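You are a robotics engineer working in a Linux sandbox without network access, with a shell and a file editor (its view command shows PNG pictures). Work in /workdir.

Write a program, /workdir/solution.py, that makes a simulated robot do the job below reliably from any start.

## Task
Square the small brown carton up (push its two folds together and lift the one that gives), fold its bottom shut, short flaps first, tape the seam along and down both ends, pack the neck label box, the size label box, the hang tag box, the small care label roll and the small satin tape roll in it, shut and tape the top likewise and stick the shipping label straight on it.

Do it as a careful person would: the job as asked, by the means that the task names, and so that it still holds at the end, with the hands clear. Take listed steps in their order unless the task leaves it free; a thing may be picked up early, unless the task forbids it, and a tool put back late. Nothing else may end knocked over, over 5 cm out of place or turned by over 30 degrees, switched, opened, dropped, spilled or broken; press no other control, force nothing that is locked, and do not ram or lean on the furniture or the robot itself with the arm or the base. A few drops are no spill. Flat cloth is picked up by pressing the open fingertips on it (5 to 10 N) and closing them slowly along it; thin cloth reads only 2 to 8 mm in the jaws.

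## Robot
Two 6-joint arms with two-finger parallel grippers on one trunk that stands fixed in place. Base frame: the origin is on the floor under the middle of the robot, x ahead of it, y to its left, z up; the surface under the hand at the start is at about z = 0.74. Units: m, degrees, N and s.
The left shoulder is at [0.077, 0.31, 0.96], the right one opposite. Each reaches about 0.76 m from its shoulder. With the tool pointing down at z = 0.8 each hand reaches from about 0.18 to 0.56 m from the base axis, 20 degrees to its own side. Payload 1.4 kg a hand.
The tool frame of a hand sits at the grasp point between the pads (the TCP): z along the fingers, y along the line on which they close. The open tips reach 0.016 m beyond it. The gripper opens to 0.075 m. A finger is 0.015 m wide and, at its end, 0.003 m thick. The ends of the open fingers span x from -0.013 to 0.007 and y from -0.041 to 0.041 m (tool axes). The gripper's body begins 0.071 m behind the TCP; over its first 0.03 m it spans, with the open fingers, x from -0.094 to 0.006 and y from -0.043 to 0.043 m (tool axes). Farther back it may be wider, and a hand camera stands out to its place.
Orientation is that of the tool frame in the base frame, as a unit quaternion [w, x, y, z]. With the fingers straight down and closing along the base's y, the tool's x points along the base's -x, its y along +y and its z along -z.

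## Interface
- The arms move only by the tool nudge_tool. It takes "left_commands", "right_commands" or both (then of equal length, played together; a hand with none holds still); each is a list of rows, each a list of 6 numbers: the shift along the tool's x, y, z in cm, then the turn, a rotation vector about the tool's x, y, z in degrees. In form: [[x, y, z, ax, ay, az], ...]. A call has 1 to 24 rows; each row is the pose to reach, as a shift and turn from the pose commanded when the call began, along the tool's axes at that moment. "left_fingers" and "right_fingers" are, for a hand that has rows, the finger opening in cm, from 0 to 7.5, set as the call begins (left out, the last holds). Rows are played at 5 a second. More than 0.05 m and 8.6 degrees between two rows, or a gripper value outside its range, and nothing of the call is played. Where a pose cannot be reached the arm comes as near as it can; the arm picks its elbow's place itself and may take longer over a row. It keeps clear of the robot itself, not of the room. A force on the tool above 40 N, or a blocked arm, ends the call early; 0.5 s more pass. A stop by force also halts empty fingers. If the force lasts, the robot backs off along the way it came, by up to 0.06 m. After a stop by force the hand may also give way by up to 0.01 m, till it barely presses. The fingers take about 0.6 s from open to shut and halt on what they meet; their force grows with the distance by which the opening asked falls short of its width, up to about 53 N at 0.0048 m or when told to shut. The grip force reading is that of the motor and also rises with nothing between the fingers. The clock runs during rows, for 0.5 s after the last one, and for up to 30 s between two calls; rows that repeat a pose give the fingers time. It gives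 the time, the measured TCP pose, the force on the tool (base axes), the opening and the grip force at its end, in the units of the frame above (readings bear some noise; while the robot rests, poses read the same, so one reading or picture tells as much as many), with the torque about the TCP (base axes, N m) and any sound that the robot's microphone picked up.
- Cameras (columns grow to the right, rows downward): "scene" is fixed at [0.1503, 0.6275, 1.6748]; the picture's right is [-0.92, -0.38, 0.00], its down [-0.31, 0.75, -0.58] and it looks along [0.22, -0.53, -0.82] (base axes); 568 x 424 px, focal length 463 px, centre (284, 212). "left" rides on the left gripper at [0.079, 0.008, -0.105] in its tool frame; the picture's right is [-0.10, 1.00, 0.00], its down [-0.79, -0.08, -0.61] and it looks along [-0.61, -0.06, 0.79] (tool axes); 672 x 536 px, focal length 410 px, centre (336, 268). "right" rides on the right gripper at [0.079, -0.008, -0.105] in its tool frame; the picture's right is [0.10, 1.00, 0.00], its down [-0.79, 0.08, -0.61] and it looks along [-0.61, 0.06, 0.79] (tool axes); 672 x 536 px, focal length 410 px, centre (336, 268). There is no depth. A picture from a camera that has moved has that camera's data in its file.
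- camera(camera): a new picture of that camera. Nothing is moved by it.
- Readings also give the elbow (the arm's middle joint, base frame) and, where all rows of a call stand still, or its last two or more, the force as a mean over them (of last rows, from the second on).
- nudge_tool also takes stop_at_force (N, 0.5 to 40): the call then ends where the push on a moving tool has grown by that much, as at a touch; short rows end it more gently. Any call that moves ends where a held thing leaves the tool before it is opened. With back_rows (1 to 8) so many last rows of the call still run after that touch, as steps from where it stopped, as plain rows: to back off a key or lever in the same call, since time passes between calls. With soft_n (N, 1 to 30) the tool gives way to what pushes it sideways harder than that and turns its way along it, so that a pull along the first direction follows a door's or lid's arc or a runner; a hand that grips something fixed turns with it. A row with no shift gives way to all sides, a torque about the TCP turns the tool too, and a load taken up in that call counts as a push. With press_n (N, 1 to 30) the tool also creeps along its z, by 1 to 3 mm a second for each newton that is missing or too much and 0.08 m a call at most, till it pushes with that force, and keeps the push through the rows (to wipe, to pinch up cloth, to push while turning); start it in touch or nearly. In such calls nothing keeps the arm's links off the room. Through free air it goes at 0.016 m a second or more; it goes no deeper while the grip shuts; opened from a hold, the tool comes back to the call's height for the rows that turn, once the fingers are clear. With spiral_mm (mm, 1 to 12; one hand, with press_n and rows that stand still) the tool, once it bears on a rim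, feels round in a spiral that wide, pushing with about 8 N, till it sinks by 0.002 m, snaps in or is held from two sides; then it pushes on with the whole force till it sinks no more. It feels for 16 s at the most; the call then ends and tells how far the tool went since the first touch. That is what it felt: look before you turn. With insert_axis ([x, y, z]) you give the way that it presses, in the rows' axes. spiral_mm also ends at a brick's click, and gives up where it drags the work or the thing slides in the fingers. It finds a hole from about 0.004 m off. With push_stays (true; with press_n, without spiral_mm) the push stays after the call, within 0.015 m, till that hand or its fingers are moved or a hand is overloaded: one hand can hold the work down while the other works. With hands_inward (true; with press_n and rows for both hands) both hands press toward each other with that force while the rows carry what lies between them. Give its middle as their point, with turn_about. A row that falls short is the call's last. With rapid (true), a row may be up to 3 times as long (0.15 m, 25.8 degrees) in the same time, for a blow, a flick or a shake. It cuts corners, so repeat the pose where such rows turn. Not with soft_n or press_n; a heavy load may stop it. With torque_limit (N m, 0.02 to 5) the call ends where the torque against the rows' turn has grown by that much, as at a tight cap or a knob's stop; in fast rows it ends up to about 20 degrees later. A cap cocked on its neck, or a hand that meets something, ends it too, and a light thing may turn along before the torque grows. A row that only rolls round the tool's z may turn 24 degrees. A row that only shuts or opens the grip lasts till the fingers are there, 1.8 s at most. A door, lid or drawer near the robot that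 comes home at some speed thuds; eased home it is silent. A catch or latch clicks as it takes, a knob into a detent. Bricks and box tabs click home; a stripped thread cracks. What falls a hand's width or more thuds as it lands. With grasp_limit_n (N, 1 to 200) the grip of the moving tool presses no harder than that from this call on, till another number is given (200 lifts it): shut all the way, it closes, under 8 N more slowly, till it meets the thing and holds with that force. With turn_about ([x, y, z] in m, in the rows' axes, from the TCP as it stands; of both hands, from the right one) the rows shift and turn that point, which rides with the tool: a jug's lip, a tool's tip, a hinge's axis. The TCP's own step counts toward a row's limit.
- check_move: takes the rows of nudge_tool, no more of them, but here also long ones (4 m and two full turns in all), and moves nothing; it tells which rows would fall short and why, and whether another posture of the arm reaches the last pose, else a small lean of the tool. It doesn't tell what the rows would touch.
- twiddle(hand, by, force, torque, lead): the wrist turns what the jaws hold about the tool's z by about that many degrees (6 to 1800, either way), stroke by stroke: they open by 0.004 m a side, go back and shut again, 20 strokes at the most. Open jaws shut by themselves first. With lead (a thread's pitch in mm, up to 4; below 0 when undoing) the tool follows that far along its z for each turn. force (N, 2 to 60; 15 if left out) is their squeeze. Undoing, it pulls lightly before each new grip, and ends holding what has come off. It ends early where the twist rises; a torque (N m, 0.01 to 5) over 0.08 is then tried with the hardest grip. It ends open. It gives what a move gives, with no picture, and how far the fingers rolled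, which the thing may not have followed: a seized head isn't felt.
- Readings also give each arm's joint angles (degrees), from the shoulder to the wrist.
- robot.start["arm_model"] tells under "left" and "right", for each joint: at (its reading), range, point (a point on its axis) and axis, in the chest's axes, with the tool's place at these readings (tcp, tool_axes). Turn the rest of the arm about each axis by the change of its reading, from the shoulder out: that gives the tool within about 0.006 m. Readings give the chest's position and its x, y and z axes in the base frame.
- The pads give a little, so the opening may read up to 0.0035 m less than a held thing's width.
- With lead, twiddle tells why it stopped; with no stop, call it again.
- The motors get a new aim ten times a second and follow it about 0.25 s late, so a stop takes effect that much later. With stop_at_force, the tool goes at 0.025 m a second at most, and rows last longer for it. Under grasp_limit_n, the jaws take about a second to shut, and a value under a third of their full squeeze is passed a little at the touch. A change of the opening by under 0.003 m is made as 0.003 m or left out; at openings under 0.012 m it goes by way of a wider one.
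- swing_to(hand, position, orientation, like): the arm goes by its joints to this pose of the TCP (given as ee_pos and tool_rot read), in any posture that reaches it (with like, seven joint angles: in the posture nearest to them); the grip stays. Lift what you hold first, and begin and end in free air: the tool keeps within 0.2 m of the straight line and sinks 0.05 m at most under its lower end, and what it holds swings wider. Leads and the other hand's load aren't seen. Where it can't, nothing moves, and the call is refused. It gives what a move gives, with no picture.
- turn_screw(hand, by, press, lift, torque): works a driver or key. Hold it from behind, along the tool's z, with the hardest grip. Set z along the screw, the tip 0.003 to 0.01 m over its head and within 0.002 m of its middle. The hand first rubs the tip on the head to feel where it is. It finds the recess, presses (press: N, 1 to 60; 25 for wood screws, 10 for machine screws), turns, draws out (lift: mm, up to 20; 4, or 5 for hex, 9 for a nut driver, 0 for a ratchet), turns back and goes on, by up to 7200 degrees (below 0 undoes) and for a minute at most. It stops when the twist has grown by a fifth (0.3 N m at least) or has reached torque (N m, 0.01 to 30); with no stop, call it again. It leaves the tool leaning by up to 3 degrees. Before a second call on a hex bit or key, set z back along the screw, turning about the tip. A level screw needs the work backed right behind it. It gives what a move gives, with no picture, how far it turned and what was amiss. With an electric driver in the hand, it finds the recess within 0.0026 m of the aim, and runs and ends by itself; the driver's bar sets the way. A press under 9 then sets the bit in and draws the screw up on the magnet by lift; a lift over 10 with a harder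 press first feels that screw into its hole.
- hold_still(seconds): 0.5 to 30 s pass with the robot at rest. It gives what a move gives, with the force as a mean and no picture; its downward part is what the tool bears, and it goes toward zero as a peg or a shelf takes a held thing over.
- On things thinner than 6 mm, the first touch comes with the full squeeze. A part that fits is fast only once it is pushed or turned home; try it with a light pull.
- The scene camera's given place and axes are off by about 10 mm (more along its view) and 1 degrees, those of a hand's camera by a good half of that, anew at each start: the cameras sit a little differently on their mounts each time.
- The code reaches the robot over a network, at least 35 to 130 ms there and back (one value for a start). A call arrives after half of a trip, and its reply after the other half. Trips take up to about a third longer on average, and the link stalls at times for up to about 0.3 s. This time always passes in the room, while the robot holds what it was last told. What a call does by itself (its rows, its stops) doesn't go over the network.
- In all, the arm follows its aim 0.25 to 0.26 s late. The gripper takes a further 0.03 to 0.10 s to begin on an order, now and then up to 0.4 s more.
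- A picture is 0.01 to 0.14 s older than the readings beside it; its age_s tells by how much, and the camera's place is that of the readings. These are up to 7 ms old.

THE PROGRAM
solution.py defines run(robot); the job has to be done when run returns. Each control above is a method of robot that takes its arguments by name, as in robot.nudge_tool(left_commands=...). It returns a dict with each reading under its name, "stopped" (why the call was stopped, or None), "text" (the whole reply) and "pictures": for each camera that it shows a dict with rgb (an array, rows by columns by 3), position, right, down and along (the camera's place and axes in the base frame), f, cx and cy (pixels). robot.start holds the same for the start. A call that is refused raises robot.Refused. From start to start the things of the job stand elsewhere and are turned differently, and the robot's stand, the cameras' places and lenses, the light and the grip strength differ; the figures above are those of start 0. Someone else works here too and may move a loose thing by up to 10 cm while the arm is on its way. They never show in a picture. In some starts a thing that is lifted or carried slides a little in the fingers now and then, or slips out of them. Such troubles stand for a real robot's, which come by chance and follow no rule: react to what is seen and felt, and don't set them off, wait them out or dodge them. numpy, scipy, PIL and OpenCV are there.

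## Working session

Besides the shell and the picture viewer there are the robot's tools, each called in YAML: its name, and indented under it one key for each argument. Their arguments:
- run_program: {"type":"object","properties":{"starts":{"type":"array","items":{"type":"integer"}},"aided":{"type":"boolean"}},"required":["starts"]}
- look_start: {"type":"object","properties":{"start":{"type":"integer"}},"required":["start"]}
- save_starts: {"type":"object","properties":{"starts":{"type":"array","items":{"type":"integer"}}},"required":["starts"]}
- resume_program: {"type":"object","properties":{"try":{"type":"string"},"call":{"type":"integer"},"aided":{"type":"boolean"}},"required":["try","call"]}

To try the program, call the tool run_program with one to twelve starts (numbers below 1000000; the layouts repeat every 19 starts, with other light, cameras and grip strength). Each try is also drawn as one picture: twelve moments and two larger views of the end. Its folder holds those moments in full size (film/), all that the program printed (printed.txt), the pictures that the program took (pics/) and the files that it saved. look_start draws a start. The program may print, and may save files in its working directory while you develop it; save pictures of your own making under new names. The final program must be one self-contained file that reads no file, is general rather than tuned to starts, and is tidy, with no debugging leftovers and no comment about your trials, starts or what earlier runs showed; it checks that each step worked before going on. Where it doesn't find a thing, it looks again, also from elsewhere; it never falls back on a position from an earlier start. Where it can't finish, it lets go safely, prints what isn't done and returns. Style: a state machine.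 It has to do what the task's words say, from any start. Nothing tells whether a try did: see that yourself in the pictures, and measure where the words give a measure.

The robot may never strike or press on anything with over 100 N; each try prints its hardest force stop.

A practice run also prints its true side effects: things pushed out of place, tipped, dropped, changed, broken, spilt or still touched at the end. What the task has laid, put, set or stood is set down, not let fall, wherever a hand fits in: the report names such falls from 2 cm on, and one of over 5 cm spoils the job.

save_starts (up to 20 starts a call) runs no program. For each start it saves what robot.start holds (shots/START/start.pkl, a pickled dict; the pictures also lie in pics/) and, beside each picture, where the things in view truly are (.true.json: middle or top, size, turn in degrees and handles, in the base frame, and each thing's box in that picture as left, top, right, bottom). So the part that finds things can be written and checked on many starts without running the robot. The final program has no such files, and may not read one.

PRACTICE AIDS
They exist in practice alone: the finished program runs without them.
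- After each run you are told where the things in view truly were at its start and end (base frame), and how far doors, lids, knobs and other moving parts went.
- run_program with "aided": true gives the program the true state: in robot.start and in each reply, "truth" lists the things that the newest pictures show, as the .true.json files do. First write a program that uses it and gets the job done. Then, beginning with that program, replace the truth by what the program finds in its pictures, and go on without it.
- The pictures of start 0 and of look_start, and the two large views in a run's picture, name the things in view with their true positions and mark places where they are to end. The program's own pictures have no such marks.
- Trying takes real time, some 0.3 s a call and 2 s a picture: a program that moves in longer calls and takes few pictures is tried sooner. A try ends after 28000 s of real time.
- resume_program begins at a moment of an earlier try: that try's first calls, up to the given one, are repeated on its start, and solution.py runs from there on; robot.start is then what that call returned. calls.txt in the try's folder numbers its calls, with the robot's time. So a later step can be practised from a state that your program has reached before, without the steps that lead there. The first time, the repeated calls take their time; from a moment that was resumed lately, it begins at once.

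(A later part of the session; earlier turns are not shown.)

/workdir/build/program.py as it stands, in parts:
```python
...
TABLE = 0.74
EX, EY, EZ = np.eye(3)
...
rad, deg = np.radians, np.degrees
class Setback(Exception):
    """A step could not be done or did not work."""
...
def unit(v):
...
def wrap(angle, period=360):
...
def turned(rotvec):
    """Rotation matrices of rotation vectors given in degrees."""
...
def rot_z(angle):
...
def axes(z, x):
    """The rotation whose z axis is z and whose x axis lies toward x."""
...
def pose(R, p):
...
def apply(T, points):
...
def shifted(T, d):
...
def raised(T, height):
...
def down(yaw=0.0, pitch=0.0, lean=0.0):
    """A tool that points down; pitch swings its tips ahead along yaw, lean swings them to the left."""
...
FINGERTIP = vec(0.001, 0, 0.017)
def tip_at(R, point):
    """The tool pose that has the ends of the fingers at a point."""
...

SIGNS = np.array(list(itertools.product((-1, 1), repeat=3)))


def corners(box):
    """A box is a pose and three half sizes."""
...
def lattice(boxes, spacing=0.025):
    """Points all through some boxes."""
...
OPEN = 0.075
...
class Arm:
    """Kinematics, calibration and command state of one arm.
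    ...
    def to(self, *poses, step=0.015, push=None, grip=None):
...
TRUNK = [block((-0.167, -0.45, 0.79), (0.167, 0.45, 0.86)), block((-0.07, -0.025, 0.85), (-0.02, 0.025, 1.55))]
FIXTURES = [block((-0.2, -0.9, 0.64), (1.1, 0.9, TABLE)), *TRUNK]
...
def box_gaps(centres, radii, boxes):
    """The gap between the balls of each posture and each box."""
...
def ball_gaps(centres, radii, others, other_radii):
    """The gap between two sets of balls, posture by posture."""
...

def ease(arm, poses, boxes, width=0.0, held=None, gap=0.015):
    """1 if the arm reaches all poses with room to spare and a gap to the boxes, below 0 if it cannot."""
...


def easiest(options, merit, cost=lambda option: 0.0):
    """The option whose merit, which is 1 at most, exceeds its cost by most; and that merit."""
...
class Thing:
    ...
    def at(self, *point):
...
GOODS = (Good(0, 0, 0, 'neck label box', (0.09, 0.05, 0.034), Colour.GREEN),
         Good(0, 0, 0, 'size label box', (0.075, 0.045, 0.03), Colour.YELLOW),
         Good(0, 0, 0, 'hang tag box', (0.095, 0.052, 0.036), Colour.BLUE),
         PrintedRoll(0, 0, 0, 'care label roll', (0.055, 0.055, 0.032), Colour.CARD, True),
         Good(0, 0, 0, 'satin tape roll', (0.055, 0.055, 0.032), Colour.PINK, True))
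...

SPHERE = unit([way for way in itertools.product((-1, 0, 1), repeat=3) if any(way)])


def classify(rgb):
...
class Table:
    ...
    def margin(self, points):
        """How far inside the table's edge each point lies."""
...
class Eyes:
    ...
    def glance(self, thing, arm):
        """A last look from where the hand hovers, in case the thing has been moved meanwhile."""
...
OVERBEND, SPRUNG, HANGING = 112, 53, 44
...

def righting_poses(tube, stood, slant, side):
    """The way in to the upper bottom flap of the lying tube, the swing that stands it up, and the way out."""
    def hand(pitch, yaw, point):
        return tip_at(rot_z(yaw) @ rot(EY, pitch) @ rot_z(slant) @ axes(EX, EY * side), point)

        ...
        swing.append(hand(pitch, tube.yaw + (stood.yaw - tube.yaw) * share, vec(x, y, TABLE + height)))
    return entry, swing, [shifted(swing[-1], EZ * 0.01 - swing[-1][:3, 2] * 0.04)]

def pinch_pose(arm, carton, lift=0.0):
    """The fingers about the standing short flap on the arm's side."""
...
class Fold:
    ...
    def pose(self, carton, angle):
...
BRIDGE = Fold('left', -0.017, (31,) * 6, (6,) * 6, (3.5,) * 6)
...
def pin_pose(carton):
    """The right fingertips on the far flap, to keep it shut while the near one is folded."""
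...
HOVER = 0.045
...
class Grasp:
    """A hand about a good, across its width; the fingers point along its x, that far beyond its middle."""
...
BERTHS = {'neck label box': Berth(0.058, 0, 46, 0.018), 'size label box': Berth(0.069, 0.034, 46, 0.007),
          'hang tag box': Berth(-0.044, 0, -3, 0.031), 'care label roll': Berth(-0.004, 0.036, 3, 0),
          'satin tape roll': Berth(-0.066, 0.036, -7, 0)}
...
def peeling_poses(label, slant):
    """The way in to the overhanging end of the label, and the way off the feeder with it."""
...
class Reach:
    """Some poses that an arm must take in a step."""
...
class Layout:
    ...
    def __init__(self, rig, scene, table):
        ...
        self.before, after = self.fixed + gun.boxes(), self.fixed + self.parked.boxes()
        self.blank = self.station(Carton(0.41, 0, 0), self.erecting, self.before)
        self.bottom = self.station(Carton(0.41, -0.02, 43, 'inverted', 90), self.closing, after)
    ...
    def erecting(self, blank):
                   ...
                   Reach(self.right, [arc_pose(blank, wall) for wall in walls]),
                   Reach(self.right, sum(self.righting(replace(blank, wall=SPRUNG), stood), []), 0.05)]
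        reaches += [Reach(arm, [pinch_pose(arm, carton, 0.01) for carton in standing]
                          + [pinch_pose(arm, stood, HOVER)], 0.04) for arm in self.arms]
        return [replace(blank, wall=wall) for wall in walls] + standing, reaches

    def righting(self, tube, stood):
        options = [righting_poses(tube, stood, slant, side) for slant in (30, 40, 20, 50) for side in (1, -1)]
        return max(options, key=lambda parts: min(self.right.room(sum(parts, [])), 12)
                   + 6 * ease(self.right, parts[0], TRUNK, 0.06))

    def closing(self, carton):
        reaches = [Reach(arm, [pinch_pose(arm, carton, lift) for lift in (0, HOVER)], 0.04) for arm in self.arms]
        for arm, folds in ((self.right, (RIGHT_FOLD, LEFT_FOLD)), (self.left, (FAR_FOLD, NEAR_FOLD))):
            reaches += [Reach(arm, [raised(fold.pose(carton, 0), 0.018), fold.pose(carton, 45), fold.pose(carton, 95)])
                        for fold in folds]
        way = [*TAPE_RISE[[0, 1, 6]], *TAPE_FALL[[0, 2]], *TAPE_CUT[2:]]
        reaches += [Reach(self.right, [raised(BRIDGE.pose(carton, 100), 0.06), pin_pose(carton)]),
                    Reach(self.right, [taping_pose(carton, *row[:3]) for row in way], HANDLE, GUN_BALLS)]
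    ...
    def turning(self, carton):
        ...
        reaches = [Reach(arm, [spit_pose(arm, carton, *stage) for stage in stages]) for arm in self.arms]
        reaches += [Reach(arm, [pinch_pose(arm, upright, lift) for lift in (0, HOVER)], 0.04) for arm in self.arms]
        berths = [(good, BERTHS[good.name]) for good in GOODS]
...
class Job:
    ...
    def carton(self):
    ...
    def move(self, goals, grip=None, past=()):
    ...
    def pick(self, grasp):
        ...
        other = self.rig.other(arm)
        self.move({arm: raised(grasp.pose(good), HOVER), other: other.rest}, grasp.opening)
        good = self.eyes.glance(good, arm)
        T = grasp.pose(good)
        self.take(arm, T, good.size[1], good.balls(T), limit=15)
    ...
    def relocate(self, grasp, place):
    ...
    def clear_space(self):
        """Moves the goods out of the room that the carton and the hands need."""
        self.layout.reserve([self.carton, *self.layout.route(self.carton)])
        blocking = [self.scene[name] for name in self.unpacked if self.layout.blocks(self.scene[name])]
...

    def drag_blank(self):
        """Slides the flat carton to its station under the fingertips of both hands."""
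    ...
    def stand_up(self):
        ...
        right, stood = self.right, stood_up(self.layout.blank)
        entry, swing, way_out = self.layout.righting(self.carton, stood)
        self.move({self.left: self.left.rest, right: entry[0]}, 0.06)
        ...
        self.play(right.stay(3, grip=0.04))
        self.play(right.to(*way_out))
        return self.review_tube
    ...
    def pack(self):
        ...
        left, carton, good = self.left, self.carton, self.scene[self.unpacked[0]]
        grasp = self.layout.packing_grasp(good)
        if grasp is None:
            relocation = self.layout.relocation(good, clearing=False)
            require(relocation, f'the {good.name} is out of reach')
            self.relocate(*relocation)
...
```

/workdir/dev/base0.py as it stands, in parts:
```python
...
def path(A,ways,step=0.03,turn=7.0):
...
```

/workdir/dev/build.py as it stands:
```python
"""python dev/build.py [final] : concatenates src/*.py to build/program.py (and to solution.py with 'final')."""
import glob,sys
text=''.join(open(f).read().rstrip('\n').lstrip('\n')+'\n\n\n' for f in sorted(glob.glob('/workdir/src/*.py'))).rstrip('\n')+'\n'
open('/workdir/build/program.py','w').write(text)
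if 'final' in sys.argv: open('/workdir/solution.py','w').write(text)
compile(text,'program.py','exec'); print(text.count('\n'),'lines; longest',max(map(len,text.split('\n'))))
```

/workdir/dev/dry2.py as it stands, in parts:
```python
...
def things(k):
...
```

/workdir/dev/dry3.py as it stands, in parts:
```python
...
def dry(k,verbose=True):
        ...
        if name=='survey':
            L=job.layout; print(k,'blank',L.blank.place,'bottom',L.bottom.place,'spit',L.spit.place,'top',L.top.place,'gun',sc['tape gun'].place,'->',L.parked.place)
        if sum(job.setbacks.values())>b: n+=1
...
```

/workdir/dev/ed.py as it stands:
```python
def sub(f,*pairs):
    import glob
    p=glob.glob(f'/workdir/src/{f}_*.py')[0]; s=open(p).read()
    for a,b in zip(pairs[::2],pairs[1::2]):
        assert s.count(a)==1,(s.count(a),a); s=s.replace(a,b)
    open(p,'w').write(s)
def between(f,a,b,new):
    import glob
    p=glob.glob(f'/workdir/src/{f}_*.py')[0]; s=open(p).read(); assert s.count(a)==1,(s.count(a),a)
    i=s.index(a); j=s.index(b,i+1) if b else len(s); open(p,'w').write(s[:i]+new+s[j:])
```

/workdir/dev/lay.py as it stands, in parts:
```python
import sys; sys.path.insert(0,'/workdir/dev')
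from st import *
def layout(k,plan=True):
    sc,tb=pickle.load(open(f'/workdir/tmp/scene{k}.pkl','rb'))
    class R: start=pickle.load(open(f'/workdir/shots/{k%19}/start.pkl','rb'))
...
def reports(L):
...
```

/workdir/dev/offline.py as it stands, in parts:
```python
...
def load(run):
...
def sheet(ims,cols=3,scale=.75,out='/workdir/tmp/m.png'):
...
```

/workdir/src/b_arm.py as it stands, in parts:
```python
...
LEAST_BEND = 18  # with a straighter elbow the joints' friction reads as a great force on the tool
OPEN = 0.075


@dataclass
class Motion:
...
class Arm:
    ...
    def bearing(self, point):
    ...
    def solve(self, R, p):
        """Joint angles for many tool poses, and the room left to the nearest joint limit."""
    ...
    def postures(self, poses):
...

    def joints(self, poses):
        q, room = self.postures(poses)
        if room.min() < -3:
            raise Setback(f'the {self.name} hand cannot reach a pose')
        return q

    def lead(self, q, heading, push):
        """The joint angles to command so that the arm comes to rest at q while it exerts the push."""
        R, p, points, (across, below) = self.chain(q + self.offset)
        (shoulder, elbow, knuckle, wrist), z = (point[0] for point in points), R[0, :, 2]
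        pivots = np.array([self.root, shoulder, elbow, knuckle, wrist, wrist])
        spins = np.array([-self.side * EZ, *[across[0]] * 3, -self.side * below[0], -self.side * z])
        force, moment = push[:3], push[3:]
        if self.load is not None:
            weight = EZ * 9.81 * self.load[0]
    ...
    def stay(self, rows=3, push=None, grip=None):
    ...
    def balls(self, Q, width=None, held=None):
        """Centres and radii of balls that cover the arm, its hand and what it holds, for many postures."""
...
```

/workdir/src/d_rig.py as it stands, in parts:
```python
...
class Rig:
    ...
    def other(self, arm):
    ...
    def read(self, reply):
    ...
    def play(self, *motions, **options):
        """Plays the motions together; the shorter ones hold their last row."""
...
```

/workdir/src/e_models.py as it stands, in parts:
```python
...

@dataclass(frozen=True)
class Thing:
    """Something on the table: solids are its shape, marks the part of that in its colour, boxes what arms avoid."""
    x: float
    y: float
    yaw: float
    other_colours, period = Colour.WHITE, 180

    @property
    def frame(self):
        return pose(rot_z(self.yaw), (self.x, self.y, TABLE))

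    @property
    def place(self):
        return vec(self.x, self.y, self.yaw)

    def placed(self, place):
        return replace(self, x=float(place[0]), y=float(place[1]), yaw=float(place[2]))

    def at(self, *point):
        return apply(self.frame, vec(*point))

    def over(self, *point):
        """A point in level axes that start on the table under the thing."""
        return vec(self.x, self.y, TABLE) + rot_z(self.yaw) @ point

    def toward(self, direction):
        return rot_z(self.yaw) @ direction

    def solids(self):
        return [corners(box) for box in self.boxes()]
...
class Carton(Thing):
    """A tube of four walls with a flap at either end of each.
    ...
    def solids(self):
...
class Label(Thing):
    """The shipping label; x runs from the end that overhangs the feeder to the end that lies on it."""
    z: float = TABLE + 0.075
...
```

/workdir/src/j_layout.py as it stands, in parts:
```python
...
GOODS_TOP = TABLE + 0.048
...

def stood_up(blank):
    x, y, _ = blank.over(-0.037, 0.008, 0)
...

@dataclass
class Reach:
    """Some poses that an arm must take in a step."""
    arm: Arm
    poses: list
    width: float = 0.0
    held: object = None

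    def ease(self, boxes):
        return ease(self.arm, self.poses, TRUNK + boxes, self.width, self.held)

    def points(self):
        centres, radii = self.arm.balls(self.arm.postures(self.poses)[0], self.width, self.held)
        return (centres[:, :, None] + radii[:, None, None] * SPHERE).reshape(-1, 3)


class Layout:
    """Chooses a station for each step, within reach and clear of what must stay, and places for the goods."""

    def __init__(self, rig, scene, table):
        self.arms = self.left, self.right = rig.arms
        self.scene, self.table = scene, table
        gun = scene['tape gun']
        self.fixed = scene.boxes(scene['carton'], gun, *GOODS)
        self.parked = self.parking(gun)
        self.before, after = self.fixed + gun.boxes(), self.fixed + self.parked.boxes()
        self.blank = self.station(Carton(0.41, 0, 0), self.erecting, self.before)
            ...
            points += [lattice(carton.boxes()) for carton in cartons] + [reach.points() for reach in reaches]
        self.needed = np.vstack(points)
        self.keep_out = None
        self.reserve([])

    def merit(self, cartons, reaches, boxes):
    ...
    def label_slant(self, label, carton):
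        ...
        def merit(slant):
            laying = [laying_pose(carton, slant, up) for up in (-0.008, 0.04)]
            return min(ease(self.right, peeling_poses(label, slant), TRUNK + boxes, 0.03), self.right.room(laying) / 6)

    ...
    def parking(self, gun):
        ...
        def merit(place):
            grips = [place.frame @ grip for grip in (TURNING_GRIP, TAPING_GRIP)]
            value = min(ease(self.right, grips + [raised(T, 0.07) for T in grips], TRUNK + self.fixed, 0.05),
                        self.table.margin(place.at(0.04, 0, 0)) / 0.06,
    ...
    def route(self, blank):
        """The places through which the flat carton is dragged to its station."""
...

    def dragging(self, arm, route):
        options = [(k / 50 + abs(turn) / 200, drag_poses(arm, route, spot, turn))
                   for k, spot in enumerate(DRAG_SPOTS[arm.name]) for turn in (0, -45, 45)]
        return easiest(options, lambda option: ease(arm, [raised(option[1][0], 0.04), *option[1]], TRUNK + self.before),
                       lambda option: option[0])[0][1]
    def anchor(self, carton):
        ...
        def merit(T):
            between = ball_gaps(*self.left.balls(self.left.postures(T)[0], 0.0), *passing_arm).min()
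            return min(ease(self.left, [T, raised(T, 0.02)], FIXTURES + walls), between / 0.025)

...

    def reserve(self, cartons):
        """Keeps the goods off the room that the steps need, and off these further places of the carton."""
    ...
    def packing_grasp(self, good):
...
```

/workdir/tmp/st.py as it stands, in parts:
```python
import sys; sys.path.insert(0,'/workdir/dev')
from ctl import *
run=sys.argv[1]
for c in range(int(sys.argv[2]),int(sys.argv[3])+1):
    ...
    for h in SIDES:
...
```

```bash
cd /workdir && python - <<'E'
import sys; sys.path.insert(0,'/workdir/dev')
from ed import *
sub('a',"SIGNS = np.array(list(itertools.product((-1, 1), repeat=3)))\n","SIGNS = np.array(list(itertools.product((-1, 1), repeat=3)))\nSPHERE = unit([way for way in itertools.product((-1, 0, 1), repeat=3) if any(way)])\n")
sub('f',"\nSPHERE = unit([way for way in itertools.product((-1, 0, 1), repeat=3) if any(way)])\n","")
between('b',"    def joints(self","    def lead(",'''    def joints(self, poses):
        """Joint angles for poses; one just out of reach is leant about its fingertips as little as will do."""
        T = np.reshape(poses, (-1, 4, 4))
        Q, room = self.postures(T)
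        for k in np.flatnonzero(room < 2):
            R = LEANS @ T[k, :3, :3]
            options, rooms = self.solve(R, apply(T[k], FINGERTIP) - R @ FINGERTIP)
            best = np.argmax(np.minimum(rooms, 2.5) - LEAN_ANGLES / 20 + rooms / 1000)
            if rooms[best] < -2:
                raise Setback(f'the {self.name} hand cannot reach a pose')
            Q[k] = options[best]
        return Q

''')
sub('b',"OPEN = 0.075\n","OPEN = 0.075\nLEAN_ANGLES = np.repeat((1, 2, 3, 4.5, 6, 8, 10, 12), len(SPHERE))\nLEANS = turned(np.tile(SPHERE, (8, 1)) * LEAN_ANGLES[:, None])\n")
between('i',"def righting_poses","    def hand(pitch",'''def righting_poses(tube, stood, slant):
    """The way in to the upper bottom flap of the lying tube, and the swing that stands it up."""
''')
sub('i',"axes(EX, EY * side), point)","axes(EX, -EY), point)","    return entry, swing, [shifted(swing[-1], EZ * 0.01 - swing[-1][:3, 2] * 0.04)]","    return entry, swing")
sub('j',"Carton(0.41, 0, 0), self.erecting","Carton(0.42, 0.01, -3), self.erecting",
"Reach(self.right, sum(self.righting(replace(blank, wall=SPRUNG), stood), []), 0.05)]","Reach(self.right, sum(self.righting(replace(blank, wall=SPRUNG), stood), [])[2:], 0.05)]",
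"""for carton in standing]
                          + [pinch_pose(arm, stood, HOVER)], 0.04) for arm in self.arms]""","""for carton in standing], 0.04) for arm in self.arms]""",
"""reaches = [Reach(arm, [pinch_pose(arm, carton, lift) for lift in (0, HOVER)], 0.04) for arm in self.arms]""","""reaches = [Reach(arm, [pinch_pose(arm, carton, 0.01)], 0.04) for arm in self.arms]""",
"""[pinch_pose(arm, upright, lift) for lift in (0, HOVER)]""","""[pinch_pose(arm, upright, 0.01)]""",
"[raised(fold.pose(carton, 0), 0.018), fold.pose(carton, 45), fold.pose(carton, 95)]","[fold.pose(carton, angle) for angle in (0, 20, 45, 95)]",
"[raised(BRIDGE.pose(carton, 100), 0.06), pin_pose(carton)]","[BRIDGE.pose(carton, 100), pin_pose(carton)]")
between('j',"    def righting(self","    def closing(",'''    def righting(self, tube, stood):
        def merit(parts):
            entry, swing = parts
            return min(self.right.room(entry[2:] + swing) / 8, 1, gap_of(self.right, entry, TRUNK, 0.06) / 0.015)

        return max((righting_poses(tube, stood, slant) for slant in (30, 25, 35, 20, 40)), key=merit)

''')
between('c',"def ease(arm","def easiest",'''def gap_of(arm, poses, boxes, width=0.0, held=None):
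    return box_gaps(*arm.balls(arm.postures(poses)[0], width, held), boxes).min()


def ease(arm, poses, boxes, width=0.0, held=None, gap=0.015):
    """1 if the arm reaches all poses with room to spare and a gap to the boxes, below 0 if it cannot."""
    room = arm.room(poses) / 6
    return room if room < 0 else min(1.0, room, gap_of(arm, poses, boxes, width, held) / gap)


''')
sub('k',"entry, swing, way_out = self","entry, swing = self","self.play(right.to(*way_out))","self.play(right.to(shifted(swing[-1], EZ * 0.01 - swing[-1][:3, 2] * 0.04)))")
E
python dev/build.py; python - <<'E'
import sys; sys.path.insert(0,'/workdir/dev')
from lay import *
for k in (1,5,6,8,11):
    L=layout(k); print(k,'board',L.scene['board'].place,'label',L.scene['shipping label'].place,'gun',L.scene['tape gun'].place,L.parked.place); reports(L)
E
python dev/dry3.py -q 1 5 6 8
```

```text
2444 lines; longest 123
1 board [  0.51  -0.37 -42.31] label [  0.2   -0.53 114.25] gun [ -0.01  -0.62 -65.73] [ 0.15 -0.67 -0.5 ]
   erecting lyi [420. -10.  -3.] gap 52 table 142 l36/125 r30/92 r8/42 l36/167 r8/161
   closing inv [410.   0.  43.] gap 111 table 162 l8/167 r44/168 r23/150 r13/141 l16/127 l19/152 r20/147 r37/49 l41/122 r17/140
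   turning inv [390.  10.   0.] gap 145 table 140 l8/95 r11/95 l56/108 r59/108 l29/127 l40/130 r52/172
   closing upr [430. -20.  43.] gap 131 table 190 l22/110 r59/164 r20/145 r22/128 l17/105 l29/136 r30/135 r20/27 r36/150
5 board [ 0.77 -0.1  -3.65] label [  0.63  -0.42 -27.94] gun [  0.48  -0.61 -12.79] [ 0.45 -0.6  38.43]
   erecting lyi [440. -10.  -3.] gap 109 table 120 l36/119 r27/96 r8/58 l35/164 r8/166
   closing inv [410.   0.  43.] gap 111 table 130 l8/167 r44/168 r23/150 r13/141 l16/127 l19/152 r20/147 r37/49 l41/122 r17/140
   turning inv [410.  10.   0.] gap 165 table 130 l9/115 r11/115 l60/121 r60/121 l26/121 l40/138 r52/170
   closing upr [430. -20.  43.] gap 131 table 152 l22/110 r59/164 r20/145 r22/128 l17/105 l29/136 r30/135 r20/27 r23/121
6 board [ 0.63  0.23 -4.28] label [ 0.51 -0.23 -1.97] gun [ 0.33 -0.42 -8.98] [ 0.32 -0.47 42.56]
   erecting lyi [360. -30.  -3.] gap 3 table 387 l37/99 r36/18 r10/3 l35/160 r8/155
   closing inv [410.   0.  43.] gap 64 table 416 l8/167 r44/168 r23/150 r13/141 l16/127 l19/152 r20/130 r37/49 l41/122 r17/133
   turning inv [350.  10.   0.] gap 89 table 425 l8/55 r10/19 l50/89 r53/89 l33/125 l39/98 r50/119
   closing upr [430.   0.  43.] gap 48 table 396 l25/110 r57/104 r22/122 r22/94 l15/105 l29/138 r29/54 r23/23 r23/94
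8 board [ 0.82 -0.03  2.12] label [ 0.79 -0.37 -2.33] gun [ 0.58 -0.51  5.93] [ 0.5  -0.52 48.92]
   erecting lyi [480. -10.  -3.] gap 163 table 110 l28/106 r20/128 r10/89 l26/153 r7/160
   closing inv [430. -20.  43.] gap 131 table 100 l5/167 r42/166 r20/151 r8/136 l17/141 l16/144 r16/140 r35/62 l41/130 r10/134
   turning inv [450.  10.   0.] gap 205 table 120 l9/125 r11/79 l61/150 r60/150 l13/103 l40/160 r48/163
   closing upr [450. -20.  43.] gap 151 table 120 l22/123 r53/160 r18/140 r17/120 l16/124 l25/129 r25/127 r20/44 r26/140
11 board [ 0.65 -0.11  0.99] label [  0.6   -0.41 -13.24] gun [  0.38  -0.49 -11.78] [ 0.35 -0.5  41.41]
   erecting lyi [420. -10.  -3.] gap 88 table 210 l36/125 r30/82 r8/42 l36/167 r8/161
   closing inv [410.   0.  43.] gap 103 table 240 l8/167 r44/168 r23/150 r13/141 l16/127 l19/152 r20/147 r37/49 l41/122 r17/140
   turning inv [390.  10.   0.] gap 145 table 220 l8/95 r11/41 l56/108 r59/108 l29/127 l40/130 r52/172
   closing upr [430. -20.  43.] gap 82 table 260 l22/110 r59/164 r20/145 r22/128 l17/105 l29/136 r30/135 r20/27 r23/113
1 blank [ 0.42 -0.01 -3.  ] bottom [ 0.41  0.   43.  ] spit [0.39 0.01 0.  ] top [ 0.43 -0.02 43.  ] gun [ -0.008  -0.615 -65.73 ] -> [ 0.15  -0.675 -0.504]
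some goods stay close to the carton
pack: the satin tape roll is out of reach
pack: the satin tape roll is out of reach
1 time 588 calls 266 pics 52 done 2
5 blank [ 0.44 -0.01 -3.  ] bottom [ 0.41  0.   43.  ] spit [0.41 0.01 0.  ] top [ 0.43 -0.02 43.  ] gun [  0.483  -0.609 -12.786] -> [ 0.45  -0.6   38.431]
some goods stay close to the carton
pack: the size label box is out of reach
pack: the size label box is out of reach
5 time 430 calls 198 pics 38 done 2
6 blank [ 0.36 -0.03 -3.  ] bottom [ 0.41  0.   43.  ] spit [0.35 0.01 0.  ] top [ 0.43  0.   43.  ] gun [ 0.332 -0.423 -8.978] -> [ 0.325 -0.475 42.56 ]
6 time 710 calls 313 pics 59 done 6
8 blank [ 0.48 -0.01 -3.  ] bottom [ 0.43 -0.02 43.  ] spit [0.45 0.01 0.  ] top [ 0.45 -0.02 43.  ] gun [ 0.58  -0.51   5.932] -> [ 0.5   -0.525 48.916]
pack: the size label box is out of reach
pack: the size label box is out of reach
8 time 401 calls 181 pics 34 done 2
```

```bash
cd /workdir && cat >> dev/lay.py <<'E'
def topview(L,scenes=(),S=520):
    H,W=int(1.0*S),int(1.45*S); im=np.zeros((H,W,3),'u1'); px=lambda P:np.c_[(.68-P[:,1])*S,(.9-P[:,0])*S].astype(np.int32)
    G=np.stack(np.meshgrid(.9-np.arange(H)/S,.68-np.arange(W)/S,indexing='ij'),-1); im[L.table.margin(G)>0]=(90,120,170)
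    im[L.keep_out.query(G,distance_upper_bound=.03)[0]<.02]+=np.array((50,20,0),'u1')
    def draw(th,col,w=1):
        for s in th.solids(): cv2.polylines(im,[cv2.convexHull(px(s))],True,col,w)
    for sc,w in zip(scenes,(1,2,2)):
        for th in sc.values():
            if w==1 or isinstance(th,Good): draw(th,PAL.get(th.colour,(255,200,0)),w)
    draw(L.parked,(255,0,0)); cv2.polylines(im,[cv2.convexHull(px(corners(TRUNK[0])))],True,(200,200,200),1)
    for r in (.48,.67): cv2.circle(im,tuple(px(L.left.root[None])[0].tolist()),int(r*S),(255,255,255),1)
    return im
E
cat > tmp/t5.py <<'E'
import sys; sys.path.insert(0,'/workdir/dev')
from dry3 import dry
from lay import *
ims=[]
for k in map(int,sys.argv[1:]):
    j=dry(k,False); s0=pickle.load(open(f'/workdir/tmp/scene{k}.pkl','rb'))[0]; im=topview(j.layout,[s0,j.scene],420); cv2.putText(im,str(k),(5,25),0,1,(255,255,255)); ims.append(im)
sheet(ims,min(3,len(ims)),1)
E
python tmp/t5.py 1 5 8 >/dev/null
```

```text
(no output)
```

View /workdir/tmp/m.png

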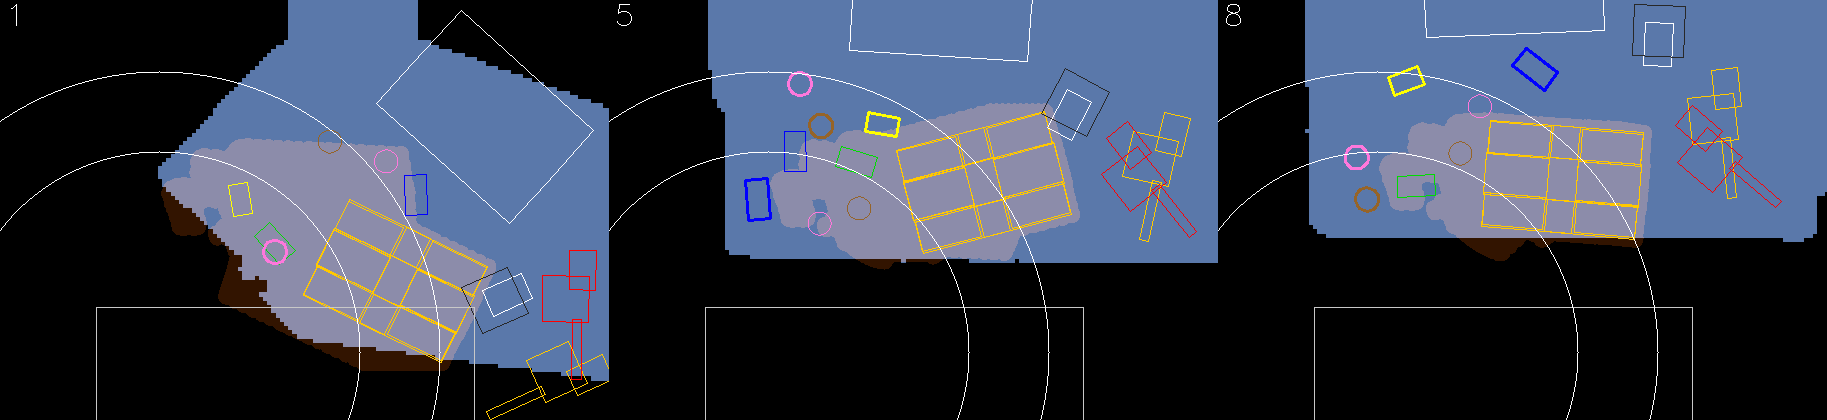

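```bash
cd /workdir && python - <<'E'
import sys; sys.path.insert(0,'/workdir/dev')
from lay import *
from dry2 import things
arms=Arm('left'),Arm('right')
for k in range(19):
    tr=things(k); out=[]
    for g in GOODS:
        T=next((v for n,v in tr.items() if n.endswith(g.name)),None)
        if not T: continue
        g=g.placed((*T['centre'][:2],T['yaw'])); best=None
        for skew,off in ((0,0),(0,-.028),(15,-.028),(25,-.028),(35,-.028),(45,-.028)):
            for arm in arms:
                b=arm.bearing(g.place); yaw=b+(0 if g.round else wrap(g.yaw-b,180)); sk=np.clip(b-yaw,-skew,skew)
                o=0 if g.round else off
                p=replace(g,yaw=yaw).over(o,0,0); h=replace(g,x=p[0],y=p[1],yaw=yaw+sk)
                for pitch in (10,25,40,46,52):
                    P=Grasp(arm,h,pitch).pose(h)
                    if best is None and arm.room([P,raised(P,.02)])>3 and gap_of(arm,[P],FIXTURES,.07)>.004: best=(arm.name[0],skew,off,pitch)
        if best is None or best[1:3]!=(0,0) or best[3]>40: out.append((g.name[:4],g.place.round(2).tolist(),best))
    if out: print(k,out)
g=GOODS[1]; print([round(1000*gap_of(arms[0],[Grasp(arms[0],g,p).pose(g.placed((.6,.3,0)))],FIXTURES[:1],.07)) for p in (40,46,50,52,55)])
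E
```

```text
5 [('size', [0.6, 0.04, -98.0], ('r', 0, -0.028, 52))]
6 [('size', [0.21, 0.43, -60.0], None)]
7 [('hang', [0.58, 0.0, -90.0], ('l', 0, -0.028, 52))]
8 [('size', [0.7, 0.23, 112.0], ('l', 15, -0.028, 52)), ('hang', [0.73, -0.08, 53.0], ('r', 15, -0.028, 52))]
10 [('size', [0.22, 0.18, -72.0], None)]
12 [('size', [0.28, 0.32, 1.0], None), ('hang', [0.26, 0.42, 157.0], ('l', 0, -0.028, 10))]
14 [('hang', [0.66, 0.04, 31.0], ('r', 0, 0, 52))]
16 [('size', [0.68, 0.25, 117.0], ('l', 15, -0.028, 46))]
17 [('size', [0.22, 0.21, -110.0], ('l', 35, -0.028, 10))]
[12, 12, 12, 12, 6]
```

```bash
cd /workdir && python - <<'E'
import sys; sys.path.insert(0,'/workdir/dev')
from lay import *
from dry2 import things
arms=Arm('left'),Arm('right')
for k in range(19):
    tr=things(k)
    for g in GOODS:
        T=next((v for n,v in tr.items() if n.endswith(g.name)),None)
        if not T: continue
        g=g.placed((*T['centre'][:2],T['yaw']))
        if math.dist(g.place[:2],(.06,.3))>.27: continue
        out=[]
        for arm in arms:
          for yaw in ((g.yaw,g.yaw+180) if not g.round else range(0,360,45)):
            h=replace(g,yaw=yaw)
            for pitch in (-30,-20,-10,0,10,25,40,52):
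                P=Grasp(arm,h,pitch).pose(h)
                if arm.room([P,raised(P,.02)])>3 and gap_of(arm,[P,raised(P,.04)],FIXTURES,.07)>.008: out.append(f'{arm.name[0]}{wrap(yaw):.0f}/{pitch}')
        print(k,g.name[:4],g.place.round(2),out[:14])
E
```

```text
3 neck [   0.3     0.38 -133.  ] ['l47/-30', 'l47/-20', 'l47/-10', 'l47/0', 'l47/10', 'l47/25', 'l47/40', 'l47/52']
3 size [ 0.32  0.22 57.  ] ['l57/-30', 'l57/-20', 'l57/-10', 'l57/0', 'l57/10', 'l57/25', 'l57/40', 'l57/52', 'l-123/-30', 'l-123/-20', 'l-123/-10', 'l-123/0', 'l-123/10', 'l-123/25']
4 size [   0.3     0.37 -107.  ] ['l-107/-30', 'l-107/-20', 'l-107/-10', 'l-107/0', 'l73/-30', 'l73/-20', 'l73/-10', 'l73/0', 'l73/10', 'l73/25', 'l73/40', 'l73/52']
6 size [  0.21   0.43 -60.  ] []
6 sati [  0.25   0.28 135.  ] ['l0/-30', 'l0/-20', 'l0/-10', 'l0/0', 'l45/-30', 'l45/-20', 'l45/-10', 'l45/0', 'l90/-30', 'l90/-20', 'l90/-10', 'l90/0', 'l90/10', 'l90/25']
10 size [  0.22   0.18 -72.  ] []
11 size [   0.27    0.25 -112.  ] ['l-112/0', 'l-112/10', 'l-112/25', 'l68/-30', 'l68/-20', 'l68/-10', 'l68/0', 'l68/10', 'l68/25', 'l68/40', 'r68/40', 'r68/52']
12 size [0.28 0.32 1.  ] ['l1/-30', 'l1/-20', 'l1/-10', 'l1/0']
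12 hang [  0.26   0.42 157.  ] ['l-23/-30', 'l-23/-20', 'l-23/-10', 'l-23/0']
15 hang [ 0.33  0.32 -5.  ] ['l-5/-30', 'l-5/-20', 'l-5/-10', 'l-5/0', 'l-5/10', 'l-5/25']
17 size [   0.22    0.21 -110.  ] ['l70/-30']
18 hang [  0.24   0.2  -70.  ] ['l-70/-30', 'l-70/-20', 'l-70/-10', 'l-70/0', 'l-70/10', 'r110/52']
```

```bash
cd /workdir && python - <<'E'
import sys; sys.path.insert(0,'/workdir/dev')
from lay import *
from dry2 import things
arms=Arm('left'),Arm('right')
for k in (6,10,17):
    T=things(k)['size label box']; g=GOODS[1].placed((*T['centre'][:2],T['yaw'])); out=[]
    for arm,d,pitch,off,skew,lean in itertools.product(arms,(0,180),(-30,-20,-10,0,10,25,40,52),(0,-.025,.025),(0,-15,15,-25,25),(0,-12,12)):
        p=replace(g,yaw=g.yaw+d).over(off,0,.014); P=tip_at(down(g.yaw+d+skew,pitch,lean),p)
        if arm.room([P,raised(P,.02)])>3:
            gp=gap_of(arm,[P,raised(P,.04)],FIXTURES,.07); out.append((round(gp*1000),arm.name[0],d,pitch,off,skew,lean))
    print(k,g.place,sorted(out)[::-1][:4],'\n  plain',sorted([o for o in out if o[-1]==0])[::-1][:4],'\n  noskew',sorted([o for o in out if o[-2]==0])[::-1][:4])
E
python dev/mont.py tmp/m.png 2 1.2 shots/6/pics/*scene.png shots/10/pics/*scene.png
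```

```text
6 [  0.21   0.43 -60.  ] [(14, 'l', 0, -10, 0.025, 25, 0), (14, 'l', 0, -10, 0.025, 15, 0), (14, 'l', 0, -10, 0, 25, 0), (13, 'l', 0, 0, 0.025, 25, 0)] 
  plain [(14, 'l', 0, -10, 0.025, 25, 0), (14, 'l', 0, -10, 0.025, 15, 0), (14, 'l', 0, -10, 0, 25, 0), (13, 'l', 0, 0, 0.025, 25, 0)] 
  noskew [(13, 'l', 0, -20, 0.025, 0, 0), (13, 'l', 0, -30, 0.025, 0, 0), (12, 'l', 0, -10, 0.025, 0, 0), (10, 'l', 0, -30, 0, 0, 0)]
10 [  0.22   0.18 -72.  ] [(14, 'r', 0, -10, 0.025, 25, 0), (14, 'r', 0, -10, 0, 25, 0), (14, 'l', 0, -10, 0.025, 25, 0), (14, 'l', 0, -10, 0.025, 15, 0)] 
  plain [(14, 'r', 0, -10, 0.025, 25, 0), (14, 'r', 0, -10, 0, 25, 0), (14, 'l', 0, -10, 0.025, 25, 0), (14, 'l', 0, -10, 0.025, 15, 0)] 
  noskew [(13, 'l', 0, -30, 0.025, 0, 0), (11, 'l', 0, -20, 0.025, 0, 0), (8, 'l', 0, -10, 0.025, 0, 0), (7, 'r', 180, 52, 0.025, 0, 12)]
17 [   0.22    0.21 -110.  ] [(14, 'l', 180, -10, 0.025, -15, 0), (14, 'l', 180, -10, 0.025, -25, 0), (14, 'l', 180, -10, 0, -15, 0), (14, 'l', 180, -10, 0, -25, 0)] 
  plain [(14, 'l', 180, -10, 0.025, -15, 0), (14, 'l', 180, -10, 0.025, -25, 0), (14, 'l', 180, -10, 0, -15, 0), (14, 'l', 180, -10, 0, -25, 0)] 
  noskew [(13, 'l', 180, -10, 0.025, 0, 0), (13, 'l', 180, -20, 0.025, 0, 0), (13, 'l', 180, -30, 0.025, 0, 0), (12, 'l', 180, -30, 0, 0, 0)]
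```

View /workdir/tmp/m.png

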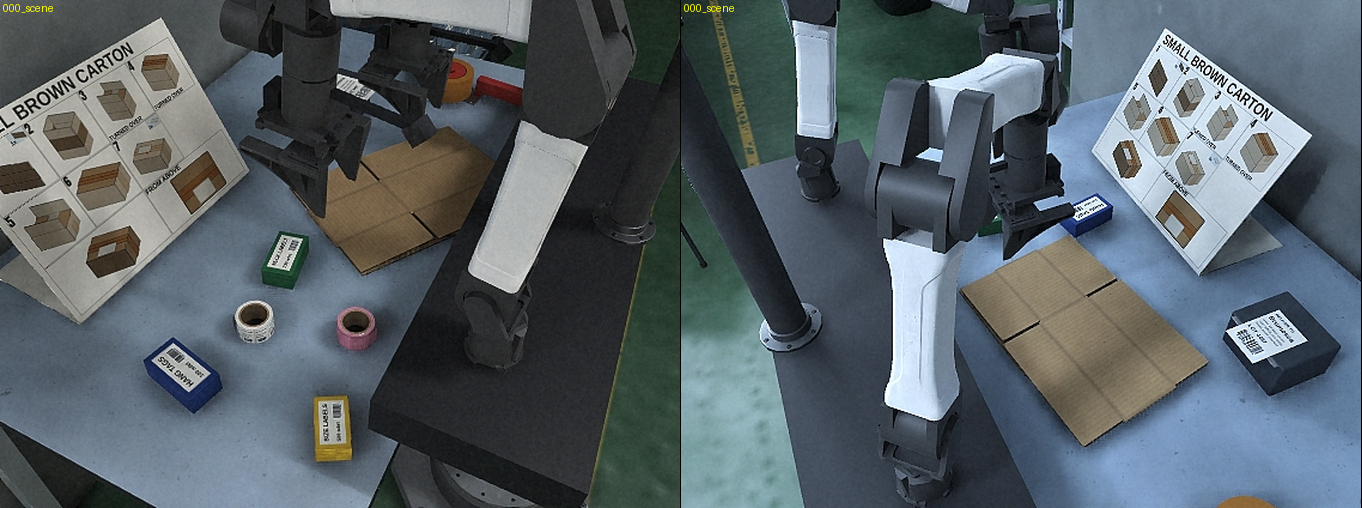

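```bash
cd /workdir && python - <<'E'
import sys; sys.path.insert(0,'/workdir/dev')
from ed import *
between('i','''@dataclass(frozen=True)
class Grasp:''','''@dataclass(frozen=True)
class Berth''','''@dataclass(frozen=True)
class Grasp:
    """A hand about a good, across its width; the fingers point along its x, that far beyond its middle.

    A hand that comes askew turns the good into line as it shuts.
    """
    arm: Arm
    good: Good
    pitch: float
    offset: float = 0.0
    skew: float = 0.0

    @property
    def opening(self):
        return OPEN if self.skew else min(OPEN, self.good.size[1] + 0.022)

    def aligned(self, good):
        x, y, _ = good.over(self.offset, 0, 0) - rot_z(good.yaw + self.skew) @ EX * self.offset
        return good.placed((x, y, good.yaw + self.skew))

    def pose(self, good):
        point = good.at(self.offset + 0.007 * math.tan(rad(max(self.pitch, 0))), 0, good.size[2] - 0.016)
        return tip_at(down(good.yaw, self.pitch), point)

    def reach(self, good=None):
        T = self.pose(good or self.aligned(self.good))
        return Reach(self.arm, [T, raised(T, 0.03)], self.opening, gap=0.006)


''')
s=open('/workdir/src/j_layout.py').read()
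a=s.index("@dataclass\nclass Reach"); b=s.index("class Layout")
open('/workdir/src/j_layout.py','w').write(s[:a]+s[b:])
between('c',"def gap_of(arm","def easiest",'''@dataclass
class Reach:
    """Some poses that an arm must take in a step, and the gap that it should then keep to things."""
    arm: Arm
    poses: list
    width: float = 0.0
    held: object = None
    gap: float = 0.015

    def balls(self):
        return self.arm.balls(self.arm.postures(self.poses)[0], self.width, self.held)

    def clearance(self, boxes):
        return box_gaps(*self.balls(), TRUNK + boxes).min() / self.gap

    def ease(self, boxes):
        """1 if the arm has room to spare in its joints and to the boxes, below 0 if it cannot take the poses."""
        room = self.arm.room(self.poses) / 6
        return room if room < 0 else min(1.0, room, self.clearance(boxes))

    def points(self):
        centres, radii = self.balls()
        return (centres[:, :, None] + radii[:, None, None] * SPHERE).reshape(-1, 3)


''')
sub('j',"gap_of(self.right, entry, TRUNK, 0.06) / 0.015)","Reach(self.right, entry, 0.06).clearance([]))",
"min(ease(self.right, peeling_poses(label, slant), TRUNK + boxes, 0.03), self.right.room(laying) / 6)","min(Reach(self.right, peeling_poses(label, slant), 0.03).ease(boxes), self.right.room(laying) / 6)",
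"min(ease(self.right, grips + [raised(T, 0.07) for T in grips], TRUNK + self.fixed, 0.05),","min(Reach(self.right, grips + [raised(T, 0.05) for T in grips], 0.05).ease(self.fixed),",
"lambda option: ease(arm, [raised(option[1][0], 0.04), *option[1]], TRUNK + self.before),","lambda option: Reach(arm, option[1]).ease(self.before),",
"""            between = ball_gaps(*self.left.balls(self.left.postures(T)[0], 0.0), *passing_arm).min()
            return min(ease(self.left, [T, raised(T, 0.02)], FIXTURES + walls), between / 0.025)""",
"""            reach = Reach(self.left, [T])
            return min(reach.ease(FIXTURES + walls), ball_gaps(*reach.balls(), *passing_arm).min() / 0.025)""",
"""        self.needed = np.vstack(points)
        self.keep_out = None
        self.reserve([])
""","""        self.needed = np.vstack(points)
""",
"    def dragging(self","""    def keep_out(self, blank):
        \"\"\"The points near the table that the carton and the hands pass before the packing.\"\"\"
        points = np.vstack([self.needed, *(lattice(carton.boxes()) for carton in (blank, *self.route(blank)))])
        return low(points)

    def dragging(self""",
"def stood_up(","""def low(points):
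    return KDTree(np.vstack([points[points[:, 2] < GOODS_TOP, :2], (9, 9)]))


def stood_up(""",
"and clear of what must stay, and places for the goods.","and clear of what must stay.")
between('j',"    def reserve(self",None,'''
def grasps(arm, good, boxes, pitches=(10, 25, -5, 40, 52, -20), offsets=(0.0,), skews=(0.0,)):
    """The ways in which an arm can take a good as it stands, the plainest first."""
    bearing = arm.bearing(good.place)
    along = bearing + wrap(good.yaw - bearing, 180)
    yaws = [bearing + turn for turn in (0, -30, 30, -60, 60, -90, 90)] if good.round else [along, along + 180]
    for skew, offset, yaw, pitch in itertools.product(skews, offsets, yaws, pitches):
        grasp = Grasp(arm, replace(good, yaw=yaw), pitch, offset, skew)
        if grasp.reach().ease(boxes) > 0.6:
            yield grasp


class Stowage:
    """Keeps the goods that wait to be packed out of the way, and where the left hand can fetch them."""
    DIRECT, HANDY, AWKWARD, STRANDED = range(4)

    def __init__(self, layout, waiting, carton, keep_out=None):
        self.arms, self.scene, self.table = layout.arms, layout.scene, layout.table
        self.waiting, self.carton = [self.scene[name] for name in waiting], carton
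        self.keep_out = keep_out or low(lattice(carton.boxes()))

    def later(self, good):
        """What is on the table when it is this good's turn."""
        packed = [other for other in self.waiting[:[each.name for each in self.waiting].index(good.name) + 1]]
        return self.scene.boxes(self.carton, *packed) + self.carton.boxes()

    def fetching(self, good, boxes):
        """How easily the good is then fetched, and the grasp."""
        berth, (left, right) = BERTHS[good.name], self.arms
        for grade, ways in enumerate((grasps(left, good, boxes, [berth.pitch], [berth.offset]),
                                      grasps(left, good, boxes), grasps(right, good, boxes))):
            for grasp in ways:
                return grade, grasp
        return self.STRANDED, None

    def in_the_way(self, good):
        return self.keep_out.query(lattice(good.boxes())[:, :2])[0].min() < 0.016

    def misplaced(self):
        return [good for good in self.waiting
                if self.in_the_way(good) or self.fetching(good, self.later(good))[0] == self.STRANDED]

    def takings(self, good):
        """Some ways to take a good now, with either hand."""
        boxes, end = self.scene.boxes(good), good.size[0] / 2 - 0.014
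        odd = {} if good.round else {'offsets': (0.0, -end, end), 'skews': (0, -15, 15, -25, 25)}
        ways = [grasp for arm in self.arms for grasp in itertools.islice(grasps(arm, good, boxes, **odd), 6)]
        return sorted(ways, key=lambda grasp: abs(grasp.skew) / 10 + bool(grasp.offset))

    def places(self, good):
        """Free places on the table for a good, turned in various ways."""
        left, boxes = self.arms[0], self.scene.boxes(good)
        points = lattice(TRUNK[:1] + boxes)
        taken = KDTree(points[points[:, 2] < TABLE + 0.2, :2])
        spots = np.array(list(itertools.product(np.arange(0.2, 0.74, 0.02), np.arange(-0.4, 0.6, 0.02))))
        spots = spots[(self.table.margin(spots) > 0.03) & (taken.query(spots)[0] > 0.045)]
        for spot, turn in itertools.product(spots, (0,) if good.round else (0, -30, 30, -60, 60)):
            place = good.placed((*spot, left.bearing(spot) + turn))
            outline = place.solids()[0] if good.round else lattice(place.boxes(), 0.05)
            if taken.query(outline[:, :2])[0].min() > 0.026 and self.table.margin(outline).min() > 0.01:
                yield place

    def relocation(self, good):
        """A grasp and a better place for a good, or None."""
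        def badness(place):
            if self.in_the_way(place):
                return 9
            hindering = any(lane.query(lattice(place.boxes())[:, :2])[0].min() < 0.015 for lane in lanes)
            return (0, 1, 2, 8)[self.fetching(place, later)[0]] + 1.5 * hindering

        def carrying(place):
            for grasp, turn in itertools.product(takings, (0, -40, 40) if good.round else (0, 180)):
                bearing = grasp.arm.bearing(place.place)
                there = replace(place, yaw=bearing + turn + (0 if good.round else wrap(place.yaw - bearing, 180)))
                if grasp.reach(there).ease(now) > 0.8:
                    return grasp, there
            return None

        def merit(place):
            value = badness(place)
            return 1.0 - value if value < present and carrying(place) else -99.0

        def cost(place):
            return math.dist(place.place[:2], good.place[:2]) + 2 * max(0, 0.08 - self.table.margin(place.place))

        earlier = itertools.takewhile(lambda other: other.name != good.name, self.waiting)
        fetchings = [self.fetching(other, self.later(other))[1] for other in earlier if not self.in_the_way(other)]
        lanes = [low(grasp.reach().points()) for grasp in fetchings if grasp]
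        now, later, takings = self.scene.boxes(good), self.later(good), self.takings(good)
        present, places = badness(good), list(self.places(good))
        place, value = easiest(places, merit, cost) if takings and places else (None, -99)
        return carrying(place) if value > -90 else None
''')
sub('j',"""        packed = [other for other in self.waiting[:[each.name for each in self.waiting].index(good.name) + 1]]
""","""        packed = self.waiting[:[other.name for other in self.waiting].index(good.name) + 1]
""")
between('k',"        self.layout.reserve(","    def drag_blank",'''        packing = replace(self.layout.spit, stance='upright')
        stowage = Stowage(self.layout, self.unpacked, packing, self.layout.keep_out(self.carton))
        for good in stowage.misplaced():
            if relocation := stowage.relocation(good):
                self.relocate(*relocation)
                return self.clear_space
            print(f'there is no better place for the {good.name} yet')
        return self.drag_blank

''')
sub('k',"""        grasp = self.layout.packing_grasp(good)
        if grasp is None:
            relocation = self.layout.relocation(good, clearing=False)
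""","""        stowage = Stowage(self.layout, self.unpacked, carton)
        grade, grasp = stowage.fetching(good, self.scene.boxes(good))
        if grade != stowage.DIRECT:
            relocation = stowage.relocation(good)
""","""        self.move({arm: raised(grasp.pose(good), HOVER), other: other.rest}, grasp.opening)
        good = self.eyes.glance(good, arm)
""","""        self.move({arm: raised(grasp.pose(grasp.aligned(good)), HOVER), other: other.rest}, grasp.opening)
        good = grasp.aligned(self.eyes.glance(good, arm))
""")
E
python dev/build.py; sed -i 's/im\[L.keep_out.query/im[low(L.needed).query/' dev/lay.py; time python tmp/t5.py 1 5 8 6 11 | cut -c1-150
```

```text
2491 lines; longest 121
1 blank [ 0.42 -0.01 -3.  ] bottom [ 0.41  0.   43.  ] spit [0.39 0.01 0.  ] top [ 0.43 -0.02 43.  ] gun [ -0.01  -0.62 -65.73] -> [ 0.15 -0.67 -0.5 ]
stick_label: the right hand cannot reach a pose
stick_label: the right hand cannot reach a pose
1 time 800 calls 355 pics 71 done 4
5 blank [ 0.44 -0.01 -3.  ] bottom [ 0.41  0.   43.  ] spit [0.41 0.01 0.  ] top [ 0.43 -0.02 43.  ] gun [  0.48  -0.61 -12.79] -> [ 0.45 -0.62 36.19]
5 time 773 calls 344 pics 65 done 6
8 blank [ 0.48 -0.01 -3.  ] bottom [ 0.43 -0.02 43.  ] spit [0.45 0.01 0.  ] top [ 0.45 -0.02 43.  ] gun [ 0.58 -0.51  5.93] -> [ 0.52 -0.5  52.73]
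8 time 779 calls 348 pics 67 done 6
6 blank [ 0.36 -0.03 -3.  ] bottom [ 0.41  0.   43.  ] spit [0.35 0.01 0.  ] top [ 0.43  0.   43.  ] gun [ 0.33 -0.42 -8.98] -> [ 0.32 -0.47 42.56]
6 time 705 calls 312 pics 59 done 6
11 blank [ 0.42 -0.01 -3.  ] bottom [ 0.41  0.   43.  ] spit [0.39 0.01 0.  ] top [ 0.43 -0.02 43.  ] gun [  0.38  -0.49 -11.78] -> [ 0.35 -0.5  41.41
11 time 779 calls 346 pics 65 done 6
real	2m11.898s
user	2m11.339s
sys	0m0.681s
```

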